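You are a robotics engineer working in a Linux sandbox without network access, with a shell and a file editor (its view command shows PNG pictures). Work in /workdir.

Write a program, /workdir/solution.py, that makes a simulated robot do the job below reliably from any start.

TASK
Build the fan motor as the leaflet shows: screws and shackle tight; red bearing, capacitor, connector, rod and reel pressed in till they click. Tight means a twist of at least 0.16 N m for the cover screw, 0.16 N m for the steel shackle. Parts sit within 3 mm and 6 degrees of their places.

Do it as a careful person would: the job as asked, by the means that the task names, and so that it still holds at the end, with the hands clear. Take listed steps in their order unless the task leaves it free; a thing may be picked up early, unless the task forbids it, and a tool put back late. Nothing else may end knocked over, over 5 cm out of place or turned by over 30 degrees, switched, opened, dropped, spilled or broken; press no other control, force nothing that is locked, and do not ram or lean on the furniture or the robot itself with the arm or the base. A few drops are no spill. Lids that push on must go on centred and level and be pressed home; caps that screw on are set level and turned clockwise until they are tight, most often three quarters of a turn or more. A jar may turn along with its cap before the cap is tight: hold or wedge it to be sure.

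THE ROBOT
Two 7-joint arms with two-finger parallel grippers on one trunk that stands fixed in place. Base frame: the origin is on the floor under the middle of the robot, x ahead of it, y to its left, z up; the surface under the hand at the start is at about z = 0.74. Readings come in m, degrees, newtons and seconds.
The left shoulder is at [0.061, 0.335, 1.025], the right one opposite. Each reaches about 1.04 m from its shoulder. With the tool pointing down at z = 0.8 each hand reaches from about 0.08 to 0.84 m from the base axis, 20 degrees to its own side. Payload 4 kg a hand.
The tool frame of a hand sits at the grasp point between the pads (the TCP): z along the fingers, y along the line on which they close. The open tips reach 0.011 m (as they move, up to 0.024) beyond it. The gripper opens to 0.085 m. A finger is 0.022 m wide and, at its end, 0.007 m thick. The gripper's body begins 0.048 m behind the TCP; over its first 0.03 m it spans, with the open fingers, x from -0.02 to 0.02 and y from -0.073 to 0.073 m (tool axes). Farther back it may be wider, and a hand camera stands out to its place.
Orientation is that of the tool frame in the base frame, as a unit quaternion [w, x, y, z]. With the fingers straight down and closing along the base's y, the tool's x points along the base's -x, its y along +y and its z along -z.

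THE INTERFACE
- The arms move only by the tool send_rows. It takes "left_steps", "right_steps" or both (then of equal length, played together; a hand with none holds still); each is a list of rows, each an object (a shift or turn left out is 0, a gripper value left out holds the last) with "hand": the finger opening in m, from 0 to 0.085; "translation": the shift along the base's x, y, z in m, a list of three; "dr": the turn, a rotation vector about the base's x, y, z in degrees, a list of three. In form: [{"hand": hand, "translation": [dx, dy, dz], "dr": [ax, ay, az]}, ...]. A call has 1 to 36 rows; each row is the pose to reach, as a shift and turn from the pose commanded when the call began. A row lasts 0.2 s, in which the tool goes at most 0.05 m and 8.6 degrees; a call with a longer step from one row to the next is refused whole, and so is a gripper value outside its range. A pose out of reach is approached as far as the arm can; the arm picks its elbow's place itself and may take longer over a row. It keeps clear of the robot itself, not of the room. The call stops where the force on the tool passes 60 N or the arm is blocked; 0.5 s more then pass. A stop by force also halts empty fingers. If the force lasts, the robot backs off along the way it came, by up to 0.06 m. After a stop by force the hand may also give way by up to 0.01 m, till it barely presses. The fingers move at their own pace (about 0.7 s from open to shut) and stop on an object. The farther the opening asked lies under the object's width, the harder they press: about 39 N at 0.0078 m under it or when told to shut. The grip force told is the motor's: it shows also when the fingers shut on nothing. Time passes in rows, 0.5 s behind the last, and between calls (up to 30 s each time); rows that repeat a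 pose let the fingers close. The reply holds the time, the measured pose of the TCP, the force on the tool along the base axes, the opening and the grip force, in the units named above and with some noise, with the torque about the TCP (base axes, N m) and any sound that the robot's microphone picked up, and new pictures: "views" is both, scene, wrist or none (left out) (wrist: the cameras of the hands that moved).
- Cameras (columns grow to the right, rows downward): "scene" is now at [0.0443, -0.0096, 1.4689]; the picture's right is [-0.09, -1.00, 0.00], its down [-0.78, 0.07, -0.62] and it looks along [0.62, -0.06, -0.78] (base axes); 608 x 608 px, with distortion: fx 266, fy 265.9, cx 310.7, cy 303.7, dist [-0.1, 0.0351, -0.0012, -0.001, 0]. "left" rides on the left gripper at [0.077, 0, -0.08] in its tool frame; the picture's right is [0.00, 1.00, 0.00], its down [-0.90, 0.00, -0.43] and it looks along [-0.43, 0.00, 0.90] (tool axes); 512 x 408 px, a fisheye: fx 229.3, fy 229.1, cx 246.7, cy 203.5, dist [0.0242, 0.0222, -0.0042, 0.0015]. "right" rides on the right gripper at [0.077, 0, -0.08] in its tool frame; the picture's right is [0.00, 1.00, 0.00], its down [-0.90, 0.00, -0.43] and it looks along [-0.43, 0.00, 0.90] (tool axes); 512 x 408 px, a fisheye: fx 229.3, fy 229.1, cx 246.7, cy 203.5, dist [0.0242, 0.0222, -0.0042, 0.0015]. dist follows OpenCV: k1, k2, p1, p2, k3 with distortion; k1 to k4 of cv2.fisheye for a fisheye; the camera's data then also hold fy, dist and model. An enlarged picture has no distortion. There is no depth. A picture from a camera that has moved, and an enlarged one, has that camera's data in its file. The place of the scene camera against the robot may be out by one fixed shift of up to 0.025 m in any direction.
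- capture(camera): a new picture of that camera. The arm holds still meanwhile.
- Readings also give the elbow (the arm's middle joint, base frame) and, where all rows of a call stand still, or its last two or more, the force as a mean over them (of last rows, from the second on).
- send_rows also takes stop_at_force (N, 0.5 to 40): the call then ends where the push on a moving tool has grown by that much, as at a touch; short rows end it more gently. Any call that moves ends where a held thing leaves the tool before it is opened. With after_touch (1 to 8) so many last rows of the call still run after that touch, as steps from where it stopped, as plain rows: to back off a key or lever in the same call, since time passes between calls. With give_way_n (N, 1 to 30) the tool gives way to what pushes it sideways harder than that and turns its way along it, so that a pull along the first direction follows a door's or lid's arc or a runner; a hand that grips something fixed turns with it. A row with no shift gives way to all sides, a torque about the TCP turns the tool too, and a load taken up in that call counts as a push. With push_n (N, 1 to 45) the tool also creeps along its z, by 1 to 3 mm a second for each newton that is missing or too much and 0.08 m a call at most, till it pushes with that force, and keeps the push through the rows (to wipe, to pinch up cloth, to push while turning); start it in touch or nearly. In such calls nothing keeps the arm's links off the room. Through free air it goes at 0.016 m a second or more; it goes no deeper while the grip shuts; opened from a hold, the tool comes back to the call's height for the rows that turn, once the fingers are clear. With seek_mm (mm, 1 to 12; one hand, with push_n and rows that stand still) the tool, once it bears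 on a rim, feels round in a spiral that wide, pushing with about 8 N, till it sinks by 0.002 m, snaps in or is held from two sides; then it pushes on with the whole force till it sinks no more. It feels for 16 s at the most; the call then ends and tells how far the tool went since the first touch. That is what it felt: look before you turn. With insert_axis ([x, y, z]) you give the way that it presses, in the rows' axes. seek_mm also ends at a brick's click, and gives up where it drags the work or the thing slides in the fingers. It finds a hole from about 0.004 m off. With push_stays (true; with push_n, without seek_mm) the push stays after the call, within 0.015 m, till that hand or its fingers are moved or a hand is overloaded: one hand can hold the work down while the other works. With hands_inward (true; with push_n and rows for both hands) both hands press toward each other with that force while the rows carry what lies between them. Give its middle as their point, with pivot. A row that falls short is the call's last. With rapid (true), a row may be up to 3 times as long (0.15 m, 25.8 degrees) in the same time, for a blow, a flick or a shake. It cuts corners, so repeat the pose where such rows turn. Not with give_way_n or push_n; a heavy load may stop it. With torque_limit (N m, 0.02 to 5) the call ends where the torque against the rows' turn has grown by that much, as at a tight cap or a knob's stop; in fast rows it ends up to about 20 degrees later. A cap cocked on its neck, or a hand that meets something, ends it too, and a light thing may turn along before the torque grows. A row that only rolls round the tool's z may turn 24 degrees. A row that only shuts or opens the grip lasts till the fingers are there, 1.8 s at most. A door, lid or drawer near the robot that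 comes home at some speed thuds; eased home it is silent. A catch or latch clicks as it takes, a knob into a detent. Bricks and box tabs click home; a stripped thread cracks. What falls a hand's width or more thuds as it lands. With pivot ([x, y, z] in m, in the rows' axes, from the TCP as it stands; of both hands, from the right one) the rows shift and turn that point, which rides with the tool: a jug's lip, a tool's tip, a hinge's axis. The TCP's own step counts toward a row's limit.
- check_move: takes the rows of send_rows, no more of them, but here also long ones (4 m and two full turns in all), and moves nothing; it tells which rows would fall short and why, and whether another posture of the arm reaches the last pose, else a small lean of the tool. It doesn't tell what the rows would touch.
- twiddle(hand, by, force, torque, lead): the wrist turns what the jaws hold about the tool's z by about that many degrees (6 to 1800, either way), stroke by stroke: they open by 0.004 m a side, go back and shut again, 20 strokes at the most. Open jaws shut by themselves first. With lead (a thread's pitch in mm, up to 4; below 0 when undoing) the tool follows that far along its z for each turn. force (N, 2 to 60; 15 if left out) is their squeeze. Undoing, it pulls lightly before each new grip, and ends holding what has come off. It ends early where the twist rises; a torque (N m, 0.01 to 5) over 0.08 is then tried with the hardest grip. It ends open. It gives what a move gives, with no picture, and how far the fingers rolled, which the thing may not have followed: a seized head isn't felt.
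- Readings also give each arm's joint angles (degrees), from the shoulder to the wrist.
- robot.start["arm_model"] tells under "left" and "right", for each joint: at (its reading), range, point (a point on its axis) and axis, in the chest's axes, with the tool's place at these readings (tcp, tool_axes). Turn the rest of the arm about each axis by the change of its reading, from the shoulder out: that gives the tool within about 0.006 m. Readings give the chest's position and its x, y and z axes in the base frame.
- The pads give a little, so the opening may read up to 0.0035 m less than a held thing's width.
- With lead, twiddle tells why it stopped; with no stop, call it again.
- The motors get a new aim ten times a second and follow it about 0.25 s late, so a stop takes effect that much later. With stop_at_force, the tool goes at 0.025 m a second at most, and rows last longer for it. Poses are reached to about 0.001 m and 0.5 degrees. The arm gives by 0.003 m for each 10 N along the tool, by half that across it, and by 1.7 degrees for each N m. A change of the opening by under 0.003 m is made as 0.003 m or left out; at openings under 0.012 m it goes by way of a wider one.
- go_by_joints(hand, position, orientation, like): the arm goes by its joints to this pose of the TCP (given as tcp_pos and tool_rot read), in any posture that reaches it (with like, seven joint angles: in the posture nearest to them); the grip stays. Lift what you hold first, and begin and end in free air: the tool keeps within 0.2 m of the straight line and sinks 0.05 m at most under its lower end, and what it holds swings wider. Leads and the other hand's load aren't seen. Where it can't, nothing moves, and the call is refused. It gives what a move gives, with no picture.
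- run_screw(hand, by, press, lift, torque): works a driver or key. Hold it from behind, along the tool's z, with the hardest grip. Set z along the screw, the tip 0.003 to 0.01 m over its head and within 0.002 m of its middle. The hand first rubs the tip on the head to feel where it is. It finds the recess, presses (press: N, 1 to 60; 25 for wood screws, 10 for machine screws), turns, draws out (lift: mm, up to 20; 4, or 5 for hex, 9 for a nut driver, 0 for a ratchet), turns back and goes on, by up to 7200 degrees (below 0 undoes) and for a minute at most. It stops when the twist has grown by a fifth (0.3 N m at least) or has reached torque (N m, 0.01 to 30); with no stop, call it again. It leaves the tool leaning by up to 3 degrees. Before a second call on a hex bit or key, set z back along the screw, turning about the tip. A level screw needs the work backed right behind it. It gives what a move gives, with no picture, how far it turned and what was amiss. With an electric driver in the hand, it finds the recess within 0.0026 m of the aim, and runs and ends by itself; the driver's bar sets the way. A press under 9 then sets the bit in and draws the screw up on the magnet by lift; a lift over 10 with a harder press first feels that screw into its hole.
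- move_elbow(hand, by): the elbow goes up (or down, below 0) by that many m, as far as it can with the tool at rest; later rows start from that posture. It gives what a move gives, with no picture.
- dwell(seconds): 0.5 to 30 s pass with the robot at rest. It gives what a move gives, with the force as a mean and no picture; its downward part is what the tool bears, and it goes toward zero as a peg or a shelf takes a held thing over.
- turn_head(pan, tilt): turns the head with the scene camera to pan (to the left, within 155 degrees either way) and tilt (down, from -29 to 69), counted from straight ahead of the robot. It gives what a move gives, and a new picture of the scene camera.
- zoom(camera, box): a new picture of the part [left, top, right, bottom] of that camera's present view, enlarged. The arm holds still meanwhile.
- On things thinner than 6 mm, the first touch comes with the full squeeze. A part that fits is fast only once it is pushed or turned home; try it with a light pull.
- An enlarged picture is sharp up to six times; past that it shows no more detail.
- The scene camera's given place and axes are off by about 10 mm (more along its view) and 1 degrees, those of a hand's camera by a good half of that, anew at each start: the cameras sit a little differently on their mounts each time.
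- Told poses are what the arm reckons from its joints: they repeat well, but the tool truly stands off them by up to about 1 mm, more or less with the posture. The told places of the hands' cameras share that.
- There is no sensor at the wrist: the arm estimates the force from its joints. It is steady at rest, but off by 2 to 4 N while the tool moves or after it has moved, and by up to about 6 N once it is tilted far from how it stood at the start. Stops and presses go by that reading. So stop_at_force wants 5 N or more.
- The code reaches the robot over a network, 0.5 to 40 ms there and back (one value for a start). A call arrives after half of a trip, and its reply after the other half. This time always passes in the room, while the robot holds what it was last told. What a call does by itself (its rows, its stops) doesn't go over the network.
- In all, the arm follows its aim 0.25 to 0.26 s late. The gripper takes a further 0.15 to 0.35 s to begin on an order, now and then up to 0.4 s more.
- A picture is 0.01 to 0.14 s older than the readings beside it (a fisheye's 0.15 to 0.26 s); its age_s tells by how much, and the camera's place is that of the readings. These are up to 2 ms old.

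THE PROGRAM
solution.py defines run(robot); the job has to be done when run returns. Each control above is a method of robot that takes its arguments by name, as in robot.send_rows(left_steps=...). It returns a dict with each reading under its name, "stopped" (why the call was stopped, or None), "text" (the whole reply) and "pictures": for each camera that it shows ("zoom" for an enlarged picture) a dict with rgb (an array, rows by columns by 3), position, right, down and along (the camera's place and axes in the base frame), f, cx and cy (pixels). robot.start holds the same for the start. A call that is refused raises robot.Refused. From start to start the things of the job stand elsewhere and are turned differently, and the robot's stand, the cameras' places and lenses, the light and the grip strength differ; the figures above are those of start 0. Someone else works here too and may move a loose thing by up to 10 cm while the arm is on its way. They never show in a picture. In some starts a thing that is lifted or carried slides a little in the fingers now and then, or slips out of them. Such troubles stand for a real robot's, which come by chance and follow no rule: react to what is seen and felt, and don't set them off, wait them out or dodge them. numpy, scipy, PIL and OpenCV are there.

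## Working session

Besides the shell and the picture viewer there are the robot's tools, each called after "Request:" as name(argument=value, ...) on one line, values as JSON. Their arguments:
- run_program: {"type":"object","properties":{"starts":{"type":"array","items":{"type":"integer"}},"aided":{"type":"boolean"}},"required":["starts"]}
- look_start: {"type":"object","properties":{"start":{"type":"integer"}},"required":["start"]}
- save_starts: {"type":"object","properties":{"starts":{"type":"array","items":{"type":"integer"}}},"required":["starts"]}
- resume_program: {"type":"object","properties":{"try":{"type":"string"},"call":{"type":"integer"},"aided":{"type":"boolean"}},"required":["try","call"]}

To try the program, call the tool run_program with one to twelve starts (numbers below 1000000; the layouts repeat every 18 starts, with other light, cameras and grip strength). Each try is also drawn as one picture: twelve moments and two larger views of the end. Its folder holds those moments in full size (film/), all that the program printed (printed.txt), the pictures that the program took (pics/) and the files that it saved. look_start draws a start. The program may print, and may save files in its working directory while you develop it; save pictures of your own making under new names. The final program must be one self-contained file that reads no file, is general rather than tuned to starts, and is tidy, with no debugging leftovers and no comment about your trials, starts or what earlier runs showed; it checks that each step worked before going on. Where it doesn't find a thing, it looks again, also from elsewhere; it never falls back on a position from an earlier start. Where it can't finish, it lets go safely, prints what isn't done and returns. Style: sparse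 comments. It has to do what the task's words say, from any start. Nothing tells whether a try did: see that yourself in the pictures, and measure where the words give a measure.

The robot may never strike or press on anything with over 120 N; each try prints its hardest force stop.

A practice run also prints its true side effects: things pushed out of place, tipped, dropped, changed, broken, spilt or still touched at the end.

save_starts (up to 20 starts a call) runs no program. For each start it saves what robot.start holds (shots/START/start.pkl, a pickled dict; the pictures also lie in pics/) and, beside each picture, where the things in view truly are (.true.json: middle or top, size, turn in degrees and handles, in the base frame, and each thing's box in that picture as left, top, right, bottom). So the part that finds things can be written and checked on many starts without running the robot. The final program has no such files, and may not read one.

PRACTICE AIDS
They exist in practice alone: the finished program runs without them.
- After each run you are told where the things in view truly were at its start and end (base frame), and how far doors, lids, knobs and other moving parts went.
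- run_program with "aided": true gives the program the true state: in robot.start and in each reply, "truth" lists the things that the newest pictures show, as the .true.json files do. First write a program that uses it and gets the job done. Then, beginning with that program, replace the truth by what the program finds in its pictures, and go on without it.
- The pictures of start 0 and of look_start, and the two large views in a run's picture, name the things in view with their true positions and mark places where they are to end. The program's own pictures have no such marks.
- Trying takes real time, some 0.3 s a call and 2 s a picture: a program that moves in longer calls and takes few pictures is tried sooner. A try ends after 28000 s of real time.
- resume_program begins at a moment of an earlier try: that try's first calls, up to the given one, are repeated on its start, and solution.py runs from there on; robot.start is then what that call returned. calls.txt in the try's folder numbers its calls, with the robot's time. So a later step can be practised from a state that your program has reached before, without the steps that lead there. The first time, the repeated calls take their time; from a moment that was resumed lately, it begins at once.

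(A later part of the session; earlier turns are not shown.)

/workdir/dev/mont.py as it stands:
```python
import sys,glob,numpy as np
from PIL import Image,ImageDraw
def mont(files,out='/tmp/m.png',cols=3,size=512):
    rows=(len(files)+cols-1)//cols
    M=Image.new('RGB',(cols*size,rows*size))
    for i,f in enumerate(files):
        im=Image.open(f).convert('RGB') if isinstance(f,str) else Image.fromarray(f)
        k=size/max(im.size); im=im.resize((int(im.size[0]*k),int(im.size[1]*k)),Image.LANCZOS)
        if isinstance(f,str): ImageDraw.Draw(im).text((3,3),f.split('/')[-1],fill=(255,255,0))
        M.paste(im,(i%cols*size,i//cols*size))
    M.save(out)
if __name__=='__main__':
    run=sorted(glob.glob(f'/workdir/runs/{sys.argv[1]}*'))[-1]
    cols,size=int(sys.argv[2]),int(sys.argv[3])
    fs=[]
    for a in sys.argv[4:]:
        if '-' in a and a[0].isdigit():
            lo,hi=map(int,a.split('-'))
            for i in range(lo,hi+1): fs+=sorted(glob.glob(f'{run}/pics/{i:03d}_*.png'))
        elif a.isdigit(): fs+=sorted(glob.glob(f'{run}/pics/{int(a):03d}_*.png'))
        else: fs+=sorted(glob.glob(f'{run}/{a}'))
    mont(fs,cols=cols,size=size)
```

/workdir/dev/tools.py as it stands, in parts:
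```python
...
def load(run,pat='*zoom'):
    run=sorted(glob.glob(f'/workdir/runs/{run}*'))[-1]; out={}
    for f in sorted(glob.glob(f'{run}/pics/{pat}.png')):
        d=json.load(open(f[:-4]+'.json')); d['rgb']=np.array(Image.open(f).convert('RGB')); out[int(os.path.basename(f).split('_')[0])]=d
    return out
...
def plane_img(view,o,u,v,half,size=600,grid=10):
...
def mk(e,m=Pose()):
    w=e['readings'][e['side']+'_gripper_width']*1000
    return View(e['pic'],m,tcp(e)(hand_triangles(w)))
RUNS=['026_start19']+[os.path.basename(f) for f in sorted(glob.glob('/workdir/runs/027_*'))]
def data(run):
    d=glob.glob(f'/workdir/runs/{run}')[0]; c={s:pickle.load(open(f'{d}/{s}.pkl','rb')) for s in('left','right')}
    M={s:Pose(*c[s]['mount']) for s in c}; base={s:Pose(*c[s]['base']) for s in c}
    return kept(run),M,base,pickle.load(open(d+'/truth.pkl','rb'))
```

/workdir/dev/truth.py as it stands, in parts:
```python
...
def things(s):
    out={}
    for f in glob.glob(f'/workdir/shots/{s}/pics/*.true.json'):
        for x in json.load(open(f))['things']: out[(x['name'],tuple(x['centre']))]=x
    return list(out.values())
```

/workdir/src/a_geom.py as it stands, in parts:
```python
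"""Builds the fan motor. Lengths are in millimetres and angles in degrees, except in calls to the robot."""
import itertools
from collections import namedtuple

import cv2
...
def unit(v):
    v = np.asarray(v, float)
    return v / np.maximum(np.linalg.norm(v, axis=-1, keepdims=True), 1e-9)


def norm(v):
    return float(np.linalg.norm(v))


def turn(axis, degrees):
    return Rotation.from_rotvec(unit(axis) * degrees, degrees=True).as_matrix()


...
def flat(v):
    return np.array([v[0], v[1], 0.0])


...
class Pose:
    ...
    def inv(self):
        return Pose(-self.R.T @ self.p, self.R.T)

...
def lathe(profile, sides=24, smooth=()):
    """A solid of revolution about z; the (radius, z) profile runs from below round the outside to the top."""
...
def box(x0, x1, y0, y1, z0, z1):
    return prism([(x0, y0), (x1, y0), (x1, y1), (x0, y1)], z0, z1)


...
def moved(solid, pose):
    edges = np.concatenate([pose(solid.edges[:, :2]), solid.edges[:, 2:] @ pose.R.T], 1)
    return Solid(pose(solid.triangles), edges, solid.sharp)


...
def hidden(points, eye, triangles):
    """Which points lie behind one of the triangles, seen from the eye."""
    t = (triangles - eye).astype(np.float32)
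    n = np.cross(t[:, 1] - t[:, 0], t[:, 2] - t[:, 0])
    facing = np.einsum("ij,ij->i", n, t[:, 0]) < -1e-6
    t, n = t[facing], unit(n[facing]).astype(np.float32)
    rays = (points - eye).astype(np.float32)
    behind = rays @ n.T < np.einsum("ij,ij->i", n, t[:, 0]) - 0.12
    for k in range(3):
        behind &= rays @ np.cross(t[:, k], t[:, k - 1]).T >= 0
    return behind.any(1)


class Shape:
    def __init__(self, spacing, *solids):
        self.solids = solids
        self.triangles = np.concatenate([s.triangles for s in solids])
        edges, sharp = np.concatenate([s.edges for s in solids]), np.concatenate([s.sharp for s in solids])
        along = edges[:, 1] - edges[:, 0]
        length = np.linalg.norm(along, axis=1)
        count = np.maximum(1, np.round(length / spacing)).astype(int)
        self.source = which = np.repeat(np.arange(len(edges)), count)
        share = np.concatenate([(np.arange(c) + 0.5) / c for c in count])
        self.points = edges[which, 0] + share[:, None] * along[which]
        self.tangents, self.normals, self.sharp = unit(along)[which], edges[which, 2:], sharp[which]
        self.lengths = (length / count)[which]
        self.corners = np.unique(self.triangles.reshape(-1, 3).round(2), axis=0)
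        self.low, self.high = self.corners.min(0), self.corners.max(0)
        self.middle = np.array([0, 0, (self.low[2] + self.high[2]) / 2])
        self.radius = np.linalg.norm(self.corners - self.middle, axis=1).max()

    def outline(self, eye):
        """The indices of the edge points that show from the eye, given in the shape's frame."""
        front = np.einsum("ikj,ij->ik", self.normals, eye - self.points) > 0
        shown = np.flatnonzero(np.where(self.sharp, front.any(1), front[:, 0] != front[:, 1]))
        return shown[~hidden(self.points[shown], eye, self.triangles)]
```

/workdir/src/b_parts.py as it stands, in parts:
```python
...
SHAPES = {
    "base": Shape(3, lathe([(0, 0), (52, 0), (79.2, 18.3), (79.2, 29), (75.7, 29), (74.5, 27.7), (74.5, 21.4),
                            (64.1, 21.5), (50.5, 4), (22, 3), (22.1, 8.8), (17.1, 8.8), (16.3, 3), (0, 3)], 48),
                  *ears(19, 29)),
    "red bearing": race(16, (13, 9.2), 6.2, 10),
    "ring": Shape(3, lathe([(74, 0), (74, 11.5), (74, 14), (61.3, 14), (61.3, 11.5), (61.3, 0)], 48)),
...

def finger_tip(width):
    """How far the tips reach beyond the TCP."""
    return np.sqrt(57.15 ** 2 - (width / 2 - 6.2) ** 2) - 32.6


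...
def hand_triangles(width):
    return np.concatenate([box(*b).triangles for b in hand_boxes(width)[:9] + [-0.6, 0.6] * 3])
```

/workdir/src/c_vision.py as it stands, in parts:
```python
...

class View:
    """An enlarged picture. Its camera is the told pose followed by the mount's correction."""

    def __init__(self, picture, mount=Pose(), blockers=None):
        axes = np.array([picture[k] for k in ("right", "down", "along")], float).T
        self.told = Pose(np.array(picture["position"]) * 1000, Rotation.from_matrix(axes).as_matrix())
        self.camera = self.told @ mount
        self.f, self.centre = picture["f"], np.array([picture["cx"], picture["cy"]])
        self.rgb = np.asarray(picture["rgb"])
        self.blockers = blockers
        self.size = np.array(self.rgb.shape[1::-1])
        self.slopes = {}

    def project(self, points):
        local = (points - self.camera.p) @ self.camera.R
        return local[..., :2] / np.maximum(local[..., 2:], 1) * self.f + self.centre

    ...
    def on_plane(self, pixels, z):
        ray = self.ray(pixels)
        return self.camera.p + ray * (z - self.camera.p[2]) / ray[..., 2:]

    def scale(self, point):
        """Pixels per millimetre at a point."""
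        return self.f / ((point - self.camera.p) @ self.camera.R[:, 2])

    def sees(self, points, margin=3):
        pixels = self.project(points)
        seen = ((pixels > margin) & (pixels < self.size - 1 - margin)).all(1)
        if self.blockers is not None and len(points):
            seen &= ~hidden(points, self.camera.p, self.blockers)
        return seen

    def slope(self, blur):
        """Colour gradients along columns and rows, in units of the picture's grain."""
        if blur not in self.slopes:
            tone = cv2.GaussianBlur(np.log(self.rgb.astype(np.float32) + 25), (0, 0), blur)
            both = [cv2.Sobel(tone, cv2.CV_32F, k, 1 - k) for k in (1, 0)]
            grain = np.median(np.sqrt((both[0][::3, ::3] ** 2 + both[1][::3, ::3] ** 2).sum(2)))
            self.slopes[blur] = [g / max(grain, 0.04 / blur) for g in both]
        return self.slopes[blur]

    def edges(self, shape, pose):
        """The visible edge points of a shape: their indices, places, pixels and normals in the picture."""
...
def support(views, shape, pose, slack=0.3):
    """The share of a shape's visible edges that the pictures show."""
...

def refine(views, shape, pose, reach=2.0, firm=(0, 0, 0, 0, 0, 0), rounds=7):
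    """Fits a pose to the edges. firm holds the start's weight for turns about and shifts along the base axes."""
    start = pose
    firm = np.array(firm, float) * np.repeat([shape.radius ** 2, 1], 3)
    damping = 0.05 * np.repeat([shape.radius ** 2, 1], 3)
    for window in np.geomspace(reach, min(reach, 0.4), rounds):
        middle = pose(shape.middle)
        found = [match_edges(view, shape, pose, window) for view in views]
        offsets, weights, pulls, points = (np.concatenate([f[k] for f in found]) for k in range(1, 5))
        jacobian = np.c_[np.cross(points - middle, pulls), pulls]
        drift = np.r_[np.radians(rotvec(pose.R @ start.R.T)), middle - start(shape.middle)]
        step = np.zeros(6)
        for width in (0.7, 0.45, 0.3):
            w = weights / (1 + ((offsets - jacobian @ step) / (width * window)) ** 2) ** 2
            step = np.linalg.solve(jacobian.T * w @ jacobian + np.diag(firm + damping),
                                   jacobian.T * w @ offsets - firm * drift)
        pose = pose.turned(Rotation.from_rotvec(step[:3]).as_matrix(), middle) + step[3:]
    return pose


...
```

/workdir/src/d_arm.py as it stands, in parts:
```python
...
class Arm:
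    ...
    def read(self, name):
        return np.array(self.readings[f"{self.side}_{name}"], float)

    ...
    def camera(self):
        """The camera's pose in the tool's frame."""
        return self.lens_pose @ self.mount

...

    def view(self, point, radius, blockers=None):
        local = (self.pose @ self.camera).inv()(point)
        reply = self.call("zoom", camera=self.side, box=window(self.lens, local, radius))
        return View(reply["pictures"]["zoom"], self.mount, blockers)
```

View /tmp/m.png

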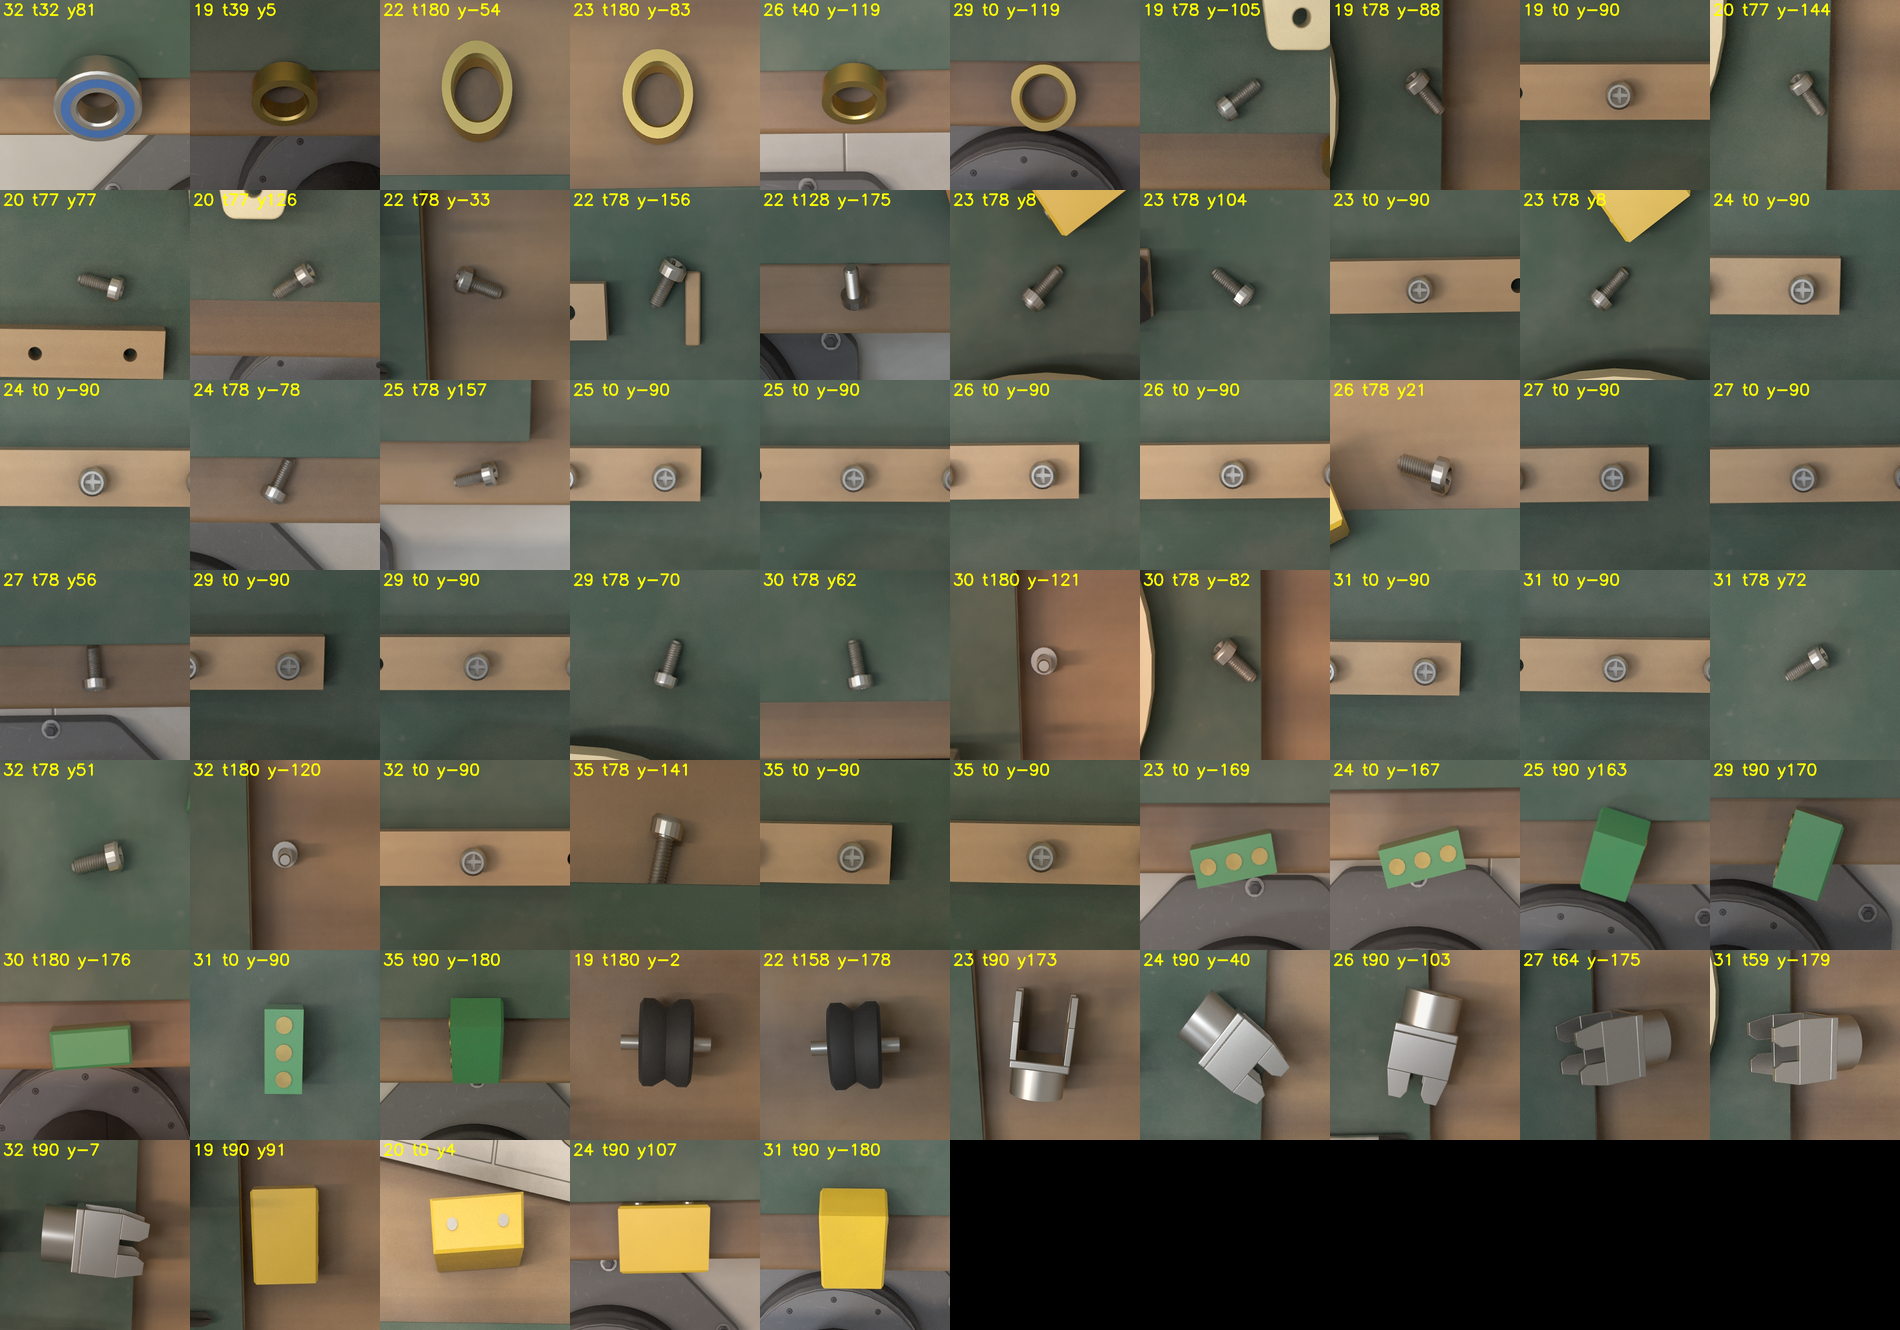

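```bash
cd /workdir; python - <<'E'
import sys; sys.path.insert(0,'dev')
from tools import *
o=[]
def best(run,pt,half,z,tags=('tile','close','cal'),k=0):
    K,M,base,T=data(run); B=base['left']((35,0,0)); p=B+np.r_[pt,z]; c=[]
    for e in K:
        if e['tag'] in tags:
            v=mk(e,M[e['side']]); q=p+np.array([[a,b,0] for a in(-half,half) for b in (-half,half)])*.6
            if v.sees(q).all(): c.append((v.scale(p),v))
    c.sort(key=lambda a:-a[0]); v=c[min(k,len(c)-1)][1]; print(run,pt,v.camera.p-p)
    return plane_img(v,p,X,Y,half,500,10)
o=[best('027_start31',(-85,150),50,3),best('027_start35',(-85,150),50,3),best('027_start25',(85,180),75,3),best('027_start22',(-75,-300),35,10),best('026_start19',(-75,-300),35,10),best('027_start20',(-75,-210),60,8)]
mont(o,cols=3,size=500)
E
```

```text
027_start31 (-85, 150) [ 80.35   5.1  250.99]
027_start35 (-85, 150) [ 71.4   39.29 233.34]
027_start25 (85, 180) [-105.38  -80.23  397.07]
027_start22 (-75, -300) [ 54.63 -50.23 389.78]
026_start19 (-75, -300) [ 51.35 -50.34 390.29]
027_start20 (-75, -210) [ 54.41 110.66 391.63]
```

View /tmp/m.png

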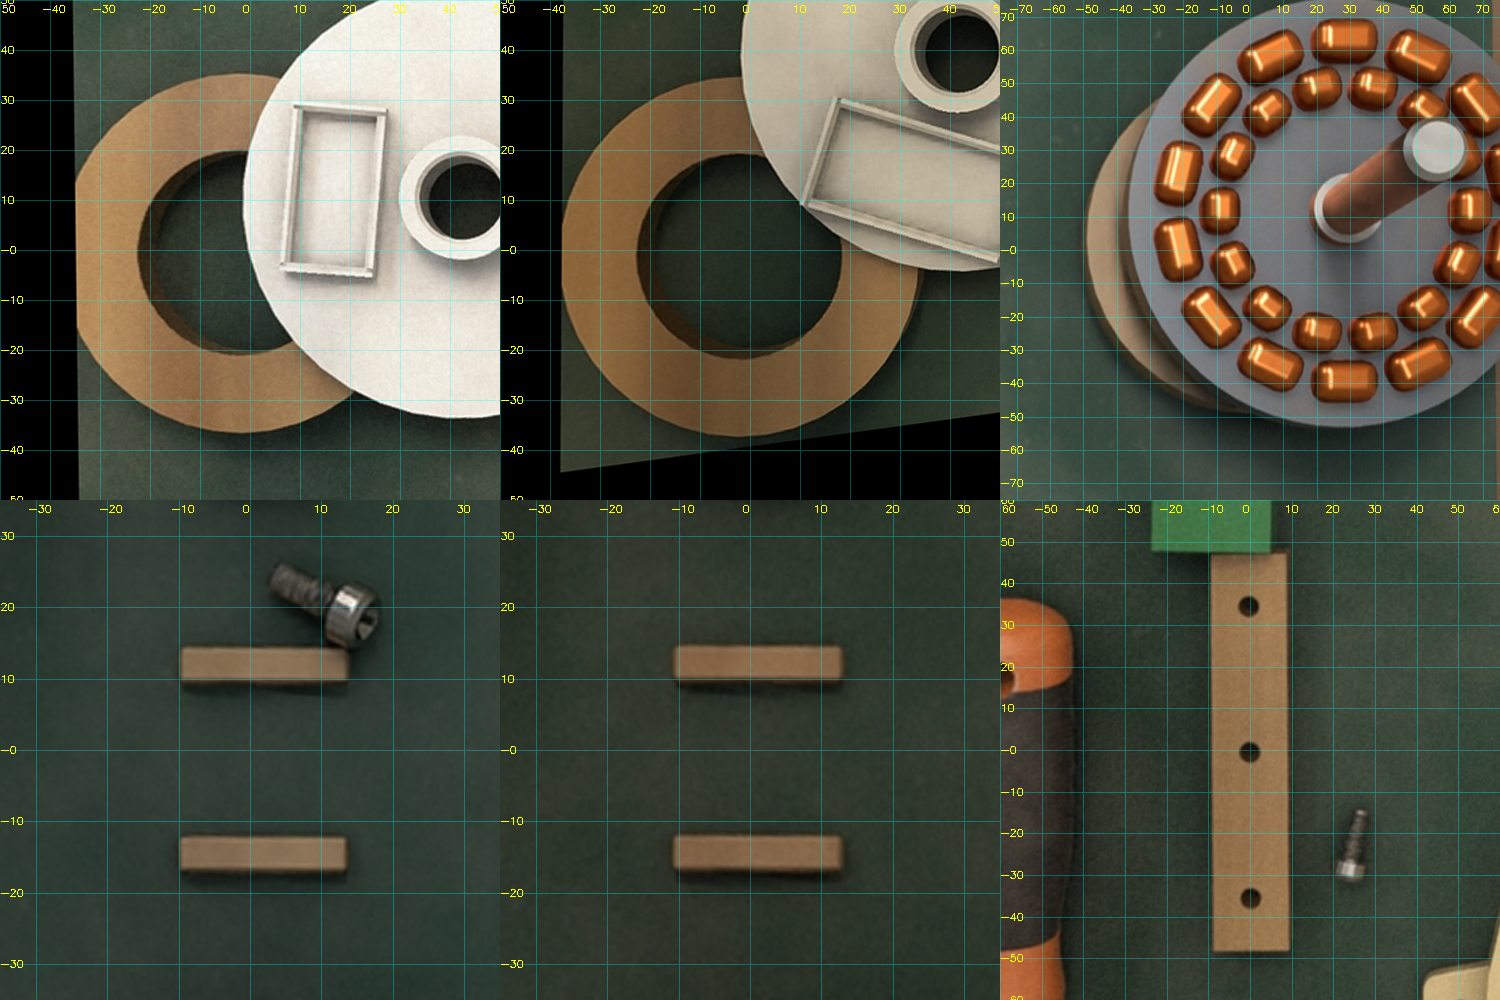

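```bash
cd /workdir; python dev/mont.py 024 2 760 film/*11* film/*05*; cp /tmp/m.png /tmp/m2.png; ls runs/024_start3/film; python dev/mont.py 027_start31 2 760 film/*00*
```

```text
00_671s.png
01_671s.png
02_671s.png
03_708s.png
04_708s.png
05_708s.png
06_708s.png
07_708s.png
08_708s.png
09_733s.png
10_733s.png
11_733s.png
```

```bash
cd /workdir; python - <<'E'
import sys; sys.path.insert(0,'dev')
from tools import *
o=[]
for r in RUNS:
    K,M,base,T=data(r); B=base['left']((35,0,0))
    for t in T:
        if 'leaf' in t['name'] or 'sheet' in t['name']: print(r,np.array(t['centre'])*1000-B,t['size'],t['yaw'],t['tilt'],t['foot_top_z'])
    if r[-2:] in('19','31','26'):
        for e in K:
            if e['tag']=='leaf': o.append(plane_img(mk(e,M[e['side']]),B+(230,100*SIDES[e['side']],-12),-Y,X,170,400,50))
print(set(t['name'] for r in RUNS for t in data(r)[3]))
o+=[pickle.load(open(f'runs/{r}/scene.pkl','rb'))['rgb'][100:400,150:450] for r in ('026_start19','027_start31')]
mont(o,cols=4,size=400)
E
```

```text
027_start26 [318.85 -15.33 121.04] [0.42, 0.193, 0.265] -89.0 0 [0.74, 1.005]
027_start29 [308.74 -53.53 120.43] [0.42, 0.193, 0.265] -96.0 0 [0.74, 1.005]
027_start35 [330.43  -9.87 121.27] [0.42, 0.193, 0.265] -93.0 0 [0.74, 1.005]
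{'tub', 'green connector', 'steel shackle', 'top motor cover', 'rotor ring', 'white bracket', 'cross screwdriver', 'fan job board', 'yellow capacitor', 'short down rod', 'brown canopy', 'lower motor cover', 'copper stator', 'blue bearing', 'cover screw', 'fan leaflet', 'red bearing', 'brass spacer', 'rubber reel'}
```

View /tmp/m.png

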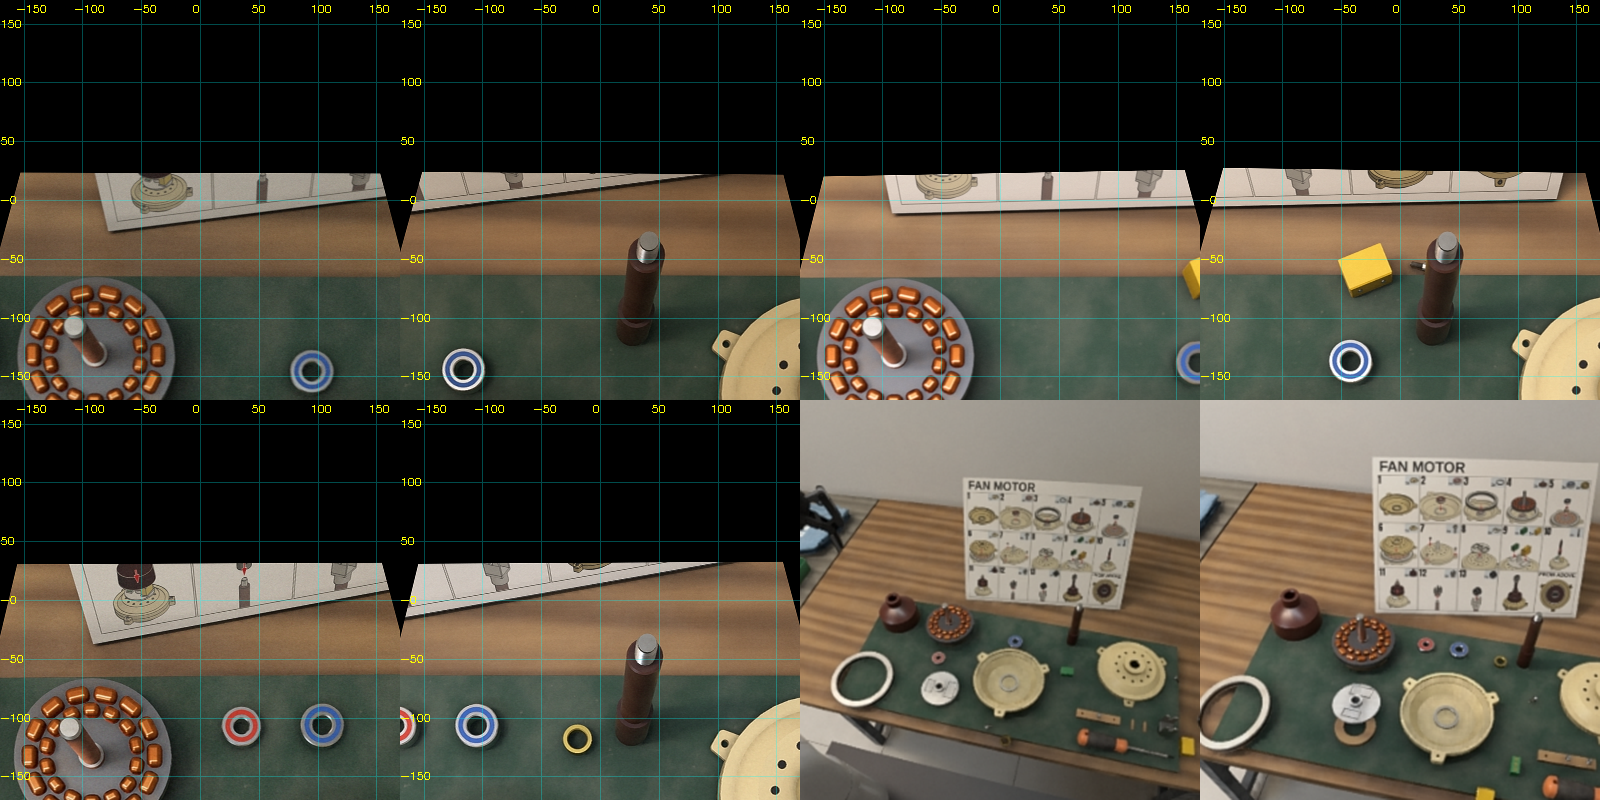

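```bash
cd /workdir; python - <<'E'
s=open('src/a_geom.py').read()
s=s.replace('''import itertools
from collections import namedtuple
''','''import copy
import itertools
from collections import namedtuple
''')
s=s.replace('''class Shape:
''','''def paint(triangles, size):
    """For each pixel, the number of the last flat triangle that covers it, or -1."""
    numbers = np.full((size[1], size[0]), -1, np.int32)
    for i, corners in enumerate(np.clip(np.round(triangles * 16), -1e5, 1e5).astype(np.int32)):
        cv2.fillConvexPoly(numbers, corners, i, cv2.LINE_8, 4)
    return numbers


def normals_of(triangles):
    return np.cross(triangles[:, 1] - triangles[:, 0], triangles[:, 2] - triangles[:, 0])


class Shape:
''').replace("n = np.cross(t[:, 1] - t[:, 0], t[:, 2] - t[:, 0])","n = normals_of(t)")
s=s.replace('''        self.middle = np.array([0, 0, (self.low[2] + self.high[2]) / 2])
''','''        areas = np.linalg.norm(normals_of(self.triangles), axis=1)
        self.middle = Z * np.average(self.triangles[..., 2].mean(1), weights=areas)
        self.skin = np.vstack([self.corners[::len(self.corners) // 200 + 1], self.points[::len(self.points) // 200 + 1]])
''')
open('src/a_geom.py','w').write(s)

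s=open('src/b_parts.py').read()
s=s.replace('''

def finger_tip''','''SCREWS = ("screw 1", "screw 2", "screw 3")
SHAPES.update(dict.fromkeys(SCREWS, SHAPES["screw"]))

# The board's origin is the middle of its top; the leaflet's is the middle of its foot.
STRIP_HOLES = np.array([(-75, -210 + y, 0.0) for y in (35, 0, -35)])
SHAPES["board"] = Shape(6, box(-160, 160, -390, 390, -12, 0), box(-84, -66, -257.5, -162.5, 0, 8),
                        box(-87, -63, -289, -284.5, 0, 4.5), box(-87, -63, -315.5, -311, 0, 4.5),
                        moved(lathe([(35, 0), (35, 8.4), (20, 8.4), (20, 0)]), Pose((-85, 150, 0))),
                        moved(lathe([(50, 0), (50, 17), (30, 17), (30, 0)]), Pose((85, 180, 0))))
SHAPES["leaflet"] = Shape(6, moved(box(0, 2, -210, 210, 0, 297), Pose(Z, turn(Y, 27))))
BASE_ON_BOARD = Pose((-35, 0, 0))


def finger_tip''',1)
open('src/b_parts.py','w').write(s)

s=open('src/c_vision.py').read()
s=s.replace('''    def slope(self, blur):''','''    def around(self, point, radius, others=()):
        """The piece of the picture round a point, in which the other triangles also hide things."""
        piece, middle = copy.copy(self), self.project(point)
        half = radius * self.scale(point) * np.hypot(1, (middle - self.centre) / self.f)
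        low = np.clip(middle - half, 0, self.size - 16).astype(int)
        high = np.clip(middle + half, low + 16, self.size).astype(int)
        piece.rgb, piece.slopes = self.rgb[low[1]:high[1], low[0]:high[0]], {}
        piece.centre, piece.size = self.centre - low, high - low
        triangles = np.concatenate([self.blockers, *others])
        pixels = piece.project(triangles)
        facing = np.einsum("ij,ij->i", normals_of(triangles), triangles[:, 0] - self.camera.p) < 0
        nearer = np.linalg.norm(triangles - self.camera.p, axis=2).min(1) < norm(point - self.camera.p) + radius
        piece.blockers = triangles[facing & nearer & (pixels.max(1) > 0).all(1) & (pixels.min(1) < piece.size).all(1)]
        return piece

    def covered(self, triangles):
        facing = np.einsum("ij,ij->i", normals_of(triangles), triangles[:, 0] - self.camera.p) < 0
        ahead = ((triangles - self.camera.p) @ self.camera.R[:, 2]).min(1) > 5
        return paint(self.project(triangles[facing & ahead]), self.size) >= 0

    def slope(self, blur):''').replace("blockers=None):","blockers=NO_TRIANGLES):").replace('''        if self.blockers is not None and len(points):
            seen &= ~hidden(points, self.camera.p, self.blockers)
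        return seen''','''        return seen & ~hidden(points, self.camera.p, self.blockers)''').replace('''class View:''','''NO_TRIANGLES = np.zeros((0, 3, 3))


class View:''')
s=s.replace('''def refine(views, shape, pose, reach=2.0, firm=(0, 0, 0, 0, 0, 0), rounds=7):
    """Fits a pose to the edges. firm holds the start's weight for turns about and shifts along the base axes."""
    start = pose
    firm = np.array(firm, float) * np.repeat([shape.radius ** 2, 1], 3)
    damping = 0.05 * np.repeat([shape.radius ** 2, 1], 3)
''','''def refine(views, shape, pose, reach, firm, axes=np.eye(3), rounds=6):
    """Fits a pose to the edges. firm holds the start's weight for turns about and shifts along the axes."""
    start, units, both = pose, np.repeat([shape.radius ** 2, 1], 3), np.kron(np.eye(2), axes)
    firm, damping = both @ np.diag(firm * units) @ both.T, np.diag(0.05 * units)
''').replace('''            step = np.linalg.solve(jacobian.T * w @ jacobian + np.diag(firm + damping),
                                   jacobian.T * w @ offsets - firm * drift)''','''            step = np.linalg.solve(jacobian.T * w @ jacobian + firm + damping, jacobian.T * w @ offsets - firm @ drift)''')
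open('src/c_vision.py','w').write(s)
s=open('src/d_arm.py').read().replace("def view(self, point, radius, blockers=None):","def view(self, point, radius):").replace('''self.mount, blockers)''','''self.mount, self.pose(hand_triangles(self.width)))''')
open('src/d_arm.py','w').write(s)
E
cat > src/e_bench.py <<'E'
# ---------------------------------------------------------------- the bench

class Relief:
    """Heights on a grid of millimetres."""

    def __init__(self, corner, heights):
        self.corner, self.heights = corner, heights

    @staticmethod
    def of(triangles):
        normals = unit(normals_of(triangles))
        order = np.argsort(triangles[..., 2].mean(1))
        order = order[normals[order, 2] > 0.02]
        triangles, normals = triangles[order], normals[order]
        corner = np.floor(triangles[..., :2].min((0, 1))).astype(int)
        numbers = paint(triangles[..., 1::-1] - corner[::-1], (triangles[..., 1::-1].max((0, 1)) - corner[::-1] + 2).astype(int))
        x, y = np.indices(numbers.shape) + corner[:, None, None]
        a, b, c = (np.c_[-normals[:, :2], np.einsum("ij,ij->i", normals, triangles[:, 0])] / normals[:, 2:]).T
        heights = np.minimum(a[numbers] * x + b[numbers] * y + c[numbers], triangles[..., 2].max(1)[numbers])
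        return Relief(corner, np.where(numbers < 0, 0, heights).astype(np.float32))

    def raised(self, patches):
        heights = self.heights.copy()
        for patch in patches:
            low = patch.corner - self.corner
            high = low + patch.heights.shape
            if (low >= 0).all() and (high <= heights.shape).all():
                piece = heights[low[0]:high[0], low[1]:high[1]]
                np.maximum(piece, patch.heights, out=piece)
        return Relief(self.corner, heights)

    def widened(self, by):
        disc = cv2.getStructuringElement(cv2.MORPH_ELLIPSE, (2 * by + 1,) * 2)
        return Relief(self.corner, cv2.dilate(self.heights, disc))

    def at(self, points):
        rows, columns = (np.clip((points[..., k] + (0.5 - self.corner[k])).astype(np.int32), 0, self.heights.shape[k] - 1)
                         for k in (0, 1))
        return self.heights.ravel()[rows * self.heights.shape[1] + columns]

    def gap(self, points):
        """How far each cloud of points could sink."""
        return (points[..., 2] - self.at(points)).min(-1)

    def rest(self, shape, R, place):
        """The pose into which a thing tips while its middle stays over a place."""
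        points = shape.skin - shape.middle
        place = flat(place)
        gap = self.gap(points @ R.T + place)
        for tips in TIPS:
            for _ in range(8):
                gaps = self.gap(points @ (tips @ R).transpose(0, 2, 1) + place)
                if gaps.max() < gap + 0.01:
                    break
                R, gap = tips[gaps.argmax()] @ R, gaps.max()
        return Pose(place - gap * Z - R @ shape.middle, R)


TIPS = [np.array([turn(turn(Z, a) @ X, by) for a in range(0, 360, 30)]) for by in (6, 2, 0.6)]


class Bench:
    """What is known of the things on the table."""

    def __init__(self, board):
        self.places = {"board": board}
        self.patches = {}
        self.level = board.p[2]
        table = np.full((1300, 1700), self.level - 12, np.float32)
        self.table = Relief(board.p[:2].astype(int) - (600, 850), table)
        # The room may end right behind the table's ends.
        table[:, :190] = table[:, -60:] = 1600

    def triangles(self, *without):
        return [pose(SHAPES[name].triangles) for name, pose in self.places.items() if name not in without]

    def relief(self, *without):
        for name, pose in self.places.items():
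            if self.patches.get(name, (None,))[0] is not pose:
                patch = Relief.of(pose(SHAPES[name].triangles))
                self.patches[name] = pose, Relief(patch.corner - 5 * (name == "leaflet") * np.array([1, 0]), patch.heights)
        return self.table.raised(self.patches[name][1] for name in self.places if name not in without)
E
cat > /tmp/t3.py <<'E'
import sys; sys.path.insert(0,'dev')
from tools import *
o=[]
for r in RUNS:
    K,M,base,T=data(r); V=[mk(e,M[e['side']]) for e in K if e['tag'] in('wide','tile')]
    b=base['left']@BASE_ON_BOARD.inv(); t=time.time(); S=SHAPES['board']
    b=refine(V,S,b,5,(1e4,1e4,0,0,0,1e4)); print(r,b.p,round(b.yaw,2),round(support(V,S,b,.5),2),round(time.time()-t,1),end=' | ')
    for sd in M:
        V=[mk(e,M[e['side']]) for e in K if e['tag'] in('tile',) and e['side']==sd]
        q=refine(V,S,b,2,(1e4,1e4,1e4,0,0,0)); print(q.p-b.p,end=' ')
    print()
B=Bench(b); B.places['base']=base['left']; B.places['leaflet']=Pose(b((230,0,-12)),turn(Z,10)); B.places['canopy']=Pose(b((100,300,0)))
t=time.time(); R=B.relief(); print(time.time()-t); t=time.time(); R=B.relief(); print(time.time()-t); t=time.time(); R.widened(8); print(time.time()-t)
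t=time.time(); q=R.rest(SHAPES['screw'],turn(Y,90),b((0,-150,0))); print(q.p,q.tilt,time.time()-t)
q=R.rest(SHAPES['spacer'],np.eye(3),b((-168,-24,0))); print(q(SHAPES['spacer'].middle),q.tilt)
q=R.rest(SHAPES['canopy'],np.eye(3),b((98,405,0))); print(q(SHAPES['canopy'].middle),q.tilt)
print({n:S.middle[2].round(1) for n,S in SHAPES.items()})
E
python /tmp/t3.py
```

```text
026_start19 [418.82 109.63 752.74] 0.02 0.32 0.4 | [-0.15 -0.36  0.01] [-0.2   0.14  0.92] 
027_start20 [469.33  61.18 753.18] -0.06 0.18 0.3 | [0.3  0.16 0.12] [-0.36  0.62  0.58] 
027_start22 [419.45 -90.84 752.44] 0.07 0.34 0.4 | [-0.46 -0.43  0.17] [ 0.02  0.   -0.21] 
027_start23 [519.02  11.37 752.07] 0.27 0.36 0.3 | [-0.33 -0.32 -0.81] [-0.32  0.06  0.73] 
027_start24 [517.84 -91.43 751.94] -0.05 0.27 0.4 | [ 0.12  0.03 -0.42] [0.37 0.6  0.85] 
027_start25 [469.22  10.13 752.25] -0.05 0.3 0.3 | [0.18 0.37 0.12] [-0.14 -0.06  0.08] 
027_start26 [618.46 -41.36 751.96] 0.17 0.33 0.3 | [-0.21  0.14 -0.51] [-0.21 -0.84  0.96] 
027_start27 [567.58  12.13 751.18] 0.26 0.18 0.3 | [ 0.76  0.3  -1.36] [-0.73  0.24  1.2 ] 
027_start29 [467.77 -38.4  752.57] 0.31 0.24 0.4 | [ 0.74  1.48 -0.9 ] [-0.11 -0.15 -0.63] 
027_start30 [418.93  10.46 752.26] 0.06 0.33 0.4 | [ 0.15 -0.47 -0.11] [-0.21  0.03  0.51] 
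027_start31 [469.87  59.99 752.1 ] 0.0 0.34 0.4 | [-0.9  -0.16  1.35] [-0.08 -0.24  0.11] 
027_start32 [518.03  12.28 752.2 ] 0.05 0.39 0.4 | [ 0.62 -1.07 -0.44] [-0.31  0.24  0.3 ] 
027_start35 [518.35 -91.05 751.73] 0.01 0.29 0.3 | [ 0.07 -0.1   0.21] [0.06 1.43 0.55] 
0.025707244873046875
0.008718490600585938
0.03334641456604004
[ 508.71 -241.28  754.09] 80.09439969694138 0.0013039112091064453
[ 350.35 -115.09  750.44] 42.60000000000001
[616.27 313.97 780.8 ] 10.599999999999989
{'base': np.float64(12.7), 'red bearing': np.float64(5.0), 'ring': np.float64(7.0), 'stator': np.float64(25.9), 'spacer': np.float64(4.0), 'blue bearing': np.float64(5.5), 'cover': np.float64(15.2), 'screw': np.float64(9.8), 'bracket': np.float64(8.5), 'capacitor': np.float64(13.1), 'connector': np.float64(9.2), 'rod': np.float64(60.5), 'canopy': np.float64(32.2), 'shackle': np.float64(22.5), 'reel': np.float64(18.0), 'driver': np.float64(138.7), 'screw 1': np.float64(9.8), 'screw 2': np.float64(9.8), 'screw 3': np.float64(9.8), 'board': np.float64(-5.3), 'leaflet': np.float64(132.9)}
```

```bash
cd /workdir; python - <<'E'
import sys; sys.path.insert(0,'dev')
from tools import *
from collections import defaultdict
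NAMES={'green connector':'connector','steel shackle':'shackle','top motor cover':'cover','rotor ring':'ring','white bracket':'bracket','cross screwdriver':'driver','yellow capacitor':'capacitor','short down rod':'rod','brown canopy':'canopy','copper stator':'stator','blue bearing':'blue bearing','cover screw':'screw','red bearing':'red bearing','brass spacer':'spacer','rubber reel':'reel'}
import matplotlib
E
python -c "import matplotlib" 2>&1 | tail -1
cat >> dev/tools.py <<'E'
NAMES={'green connector':'connector','steel shackle':'shackle','top motor cover':'cover','rotor ring':'ring','white bracket':'bracket','cross screwdriver':'driver','yellow capacitor':'capacitor','short down rod':'rod','brown canopy':'canopy','copper stator':'stator','blue bearing':'blue bearing','cover screw':'screw','red bearing':'red bearing','brass spacer':'spacer','rubber reel':'reel'}
E
python - <<'E'
import sys; sys.path.insert(0,'dev')
from tools import *
# colour statistics: board and table per picture
for r in RUNS[:9]:
    K,M,base,T=data(r); b=base['left']@BASE_ON_BOARD.inv(); out=[]
    for sd in M:
        bs=[];ts=[];cs=[]
        for e in K:
            if e['side']==sd and e['tag'] in('tile','wide','close','cal'):
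                v=mk(e,M[sd]); g=np.mgrid[8:512:8,8:512:8].reshape(2,-1).T; P=b.inv()(v.on_plane(g,b.p[2])); c=np.log(v.rgb[g[:,1],g[:,0]]+4.)
                on=(abs(P[:,0])<155)&(abs(P[:,1])<385); tb=(P[:,0]>-150)&(P[:,0]<190)&(abs(P[:,1])>400)&(abs(P[:,1])<600)
                if on.mean()>.5 and e['tag']!='cal' and e['tag']!='close': bs.append(np.median(c[on],0))
                if tb.mean()>.15 and e['tag']!='close': ts.append(np.median(c[tb],0))
        f=lambda c:np.c_[c[:,0]-c[:,1],c[:,2]-c[:,1],c[:,1]]
        bs,ts=f(np.array(bs)),f(np.array(ts)); out.append(f"board {np.median(bs,0)} ±{bs.std(0)} table {np.median(ts,0)-np.median(bs,0)}")
    print(r[-2:],' | '.join(out))
E
```

```text
ModuleNotFoundError: No module named 'matplotlib'
19 board [-0.13 -0.17  4.32] ±[0.1  0.06 0.23] table [ 0.36 -0.13  0.49] | board [-0.14 -0.21  4.16] ±[0.1  0.05 0.29] table [ 0.45 -0.15  0.17]
20 board [-0.13 -0.16  4.47] ±[0.1  0.06 0.24] table [ 0.36 -0.14  0.5 ] | board [-0.14 -0.19  4.51] ±[0.09 0.06 0.23] table [ 0.42 -0.16  0.02]
22 board [-0.1  -0.2   4.26] ±[0.1  0.06 0.24] table [ 0.37 -0.13  0.48] | board [-0.2  -0.14  4.28] ±[0.1  0.06 0.26] table [ 0.42 -0.15  0.12]
23 board [-0.11 -0.19  4.45] ±[0.09 0.06 0.22] table [ 0.4  -0.12  0.33] | board [-0.16 -0.17  4.33] ±[0.1  0.06 0.23] table [ 0.42 -0.16  0.16]
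24 board [-0.12 -0.19  4.47] ±[0.09 0.06 0.23] table [ 0.4  -0.11  0.33] | board [-0.18 -0.14  4.44] ±[0.09 0.06 0.22] table [ 0.42 -0.15  0.13]
25 board [-0.15 -0.16  4.43] ±[0.1  0.06 0.24] table [ 0.37 -0.14  0.47] | board [-0.16 -0.15  4.43] ±[0.1  0.06 0.25] table [ 0.41 -0.15  0.15]
26 board [-0.12 -0.15  4.48] ±[0.1  0.05 0.21] table [ 0.36 -0.13  0.51] | board [-0.14 -0.16  4.48] ±[0.1  0.05 0.26] table [ 0.42 -0.16  0.15]
27 board [-0.19 -0.13  4.45] ±[0.09 0.06 0.17] table [ 0.41 -0.14  0.41] | board [-0.19 -0.14  4.19] ±[0.1  0.05 0.24] table [ 0.43 -0.14  0.15]
29 board [-0.14 -0.15  4.28] ±[0.11 0.05 0.13] table [ 0.41 -0.13  0.43] | board [-0.18 -0.15  4.25] ±[0.1  0.04 0.19] table [ 0.43 -0.16  0.1 ]Traceback (most recent call last):
  File "<stdin>", line 5, in <module>
ModuleNotFoundError: No module named 'matplotlib'
```

```bash
cd /workdir; python - <<'E'
import sys; sys.path.insert(0,'dev')
from tools import *
for r in RUNS[2:4]:
    K,M,base,T=data(r); b=base['left']@BASE_ON_BOARD.inv(); out=[]
    for e in K:
        v=mk(e,M[e['side']]); g=np.mgrid[4:512:4,4:512:4].reshape(2,-1).T; P=b.inv()(v.on_plane(g,b.p[2])); c=np.log(cv2.blur(v.rgb,(3,3))[g[:,1],g[:,0]]+4.)
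        c=np.c_[c[:,0]-c[:,1],c[:,2]-c[:,1],c[:,1]]
        on=(abs(P[:,0])<155)&(abs(P[:,1])<385)&(c[:,0]<-.08)
        if on.mean()>.1: out.append(e['side'][0]+e['tag'][:2]+'%.0f,%.0f,%.0f'%tuple(np.median(c[on],0)*[100,100,10]))
    print(' '.join(out))
E
```

```text
lca-14,-20,42 lca-14,-20,41 lca-14,-20,41 lca-13,-20,40 lca-14,-20,41 lca-14,-20,42 lle-15,-19,42 lwi-15,-20,41 lti-14,-20,42 lti-14,-20,42 lti-15,-19,43 lti-15,-19,42 lwi-14,-19,42 lti-14,-19,42 lti-15,-20,43 lti-15,-19,42 lti-14,-19,43 lcl-14,-19,43 lcl-15,-19,41 lcl-14,-20,41 lcl-13,-19,42 rca-21,-13,42 rca-21,-13,41 rca-21,-13,41 rca-20,-13,41 rca-21,-13,42 rca-20,-14,42 rle-23,-14,42 rwi-22,-13,42 rti-19,-13,42 rti-21,-14,41 rti-22,-13,43 rti-25,-14,41 rwi-22,-13,42 rti-21,-14,41 rti-21,-14,40 rti-23,-14,42 rti-22,-14,42 rcl-22,-14,40 rcl-21,-14,41 rcl-20,-14,42 rcl-20,-13,42 rcl-22,-14,41 rcl-21,-13,42 rcl-21,-15,40
lca-13,-18,43 lca-13,-18,43 lca-13,-18,42 lca-12,-18,42 lca-14,-18,42 lca-13,-18,43 lle-13,-18,43 lwi-14,-18,43 lti-13,-19,43 lti-13,-18,45 lti-13,-18,44 lti-14,-18,44 lwi-14,-18,43 lti-13,-18,44 lti-13,-18,43 lti-14,-18,43 lti-13,-18,44 lcl-15,-17,43 lcl-12,-17,44 lcl-12,-18,44 lcl-13,-18,43 lcl-12,-20,41 rca-17,-16,43 rca-17,-16,42 rca-17,-16,42 rca-17,-16,42 rca-17,-16,43 rca-17,-16,42 rle-18,-17,43 rwi-17,-16,43 rti-15,-16,43 rti-17,-16,43 rti-17,-17,43 rti-21,-17,42 rwi-18,-17,43 rti-17,-17,42 rti-17,-16,43 rti-19,-17,43 rti-17,-17,43 rcl-13,-16,43 rcl-17,-17,42 rcl-17,-17,43 rcl-16,-17,41 rcl-15,-16,42 rcl-19,-18,42 rcl-15,-18,42
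```

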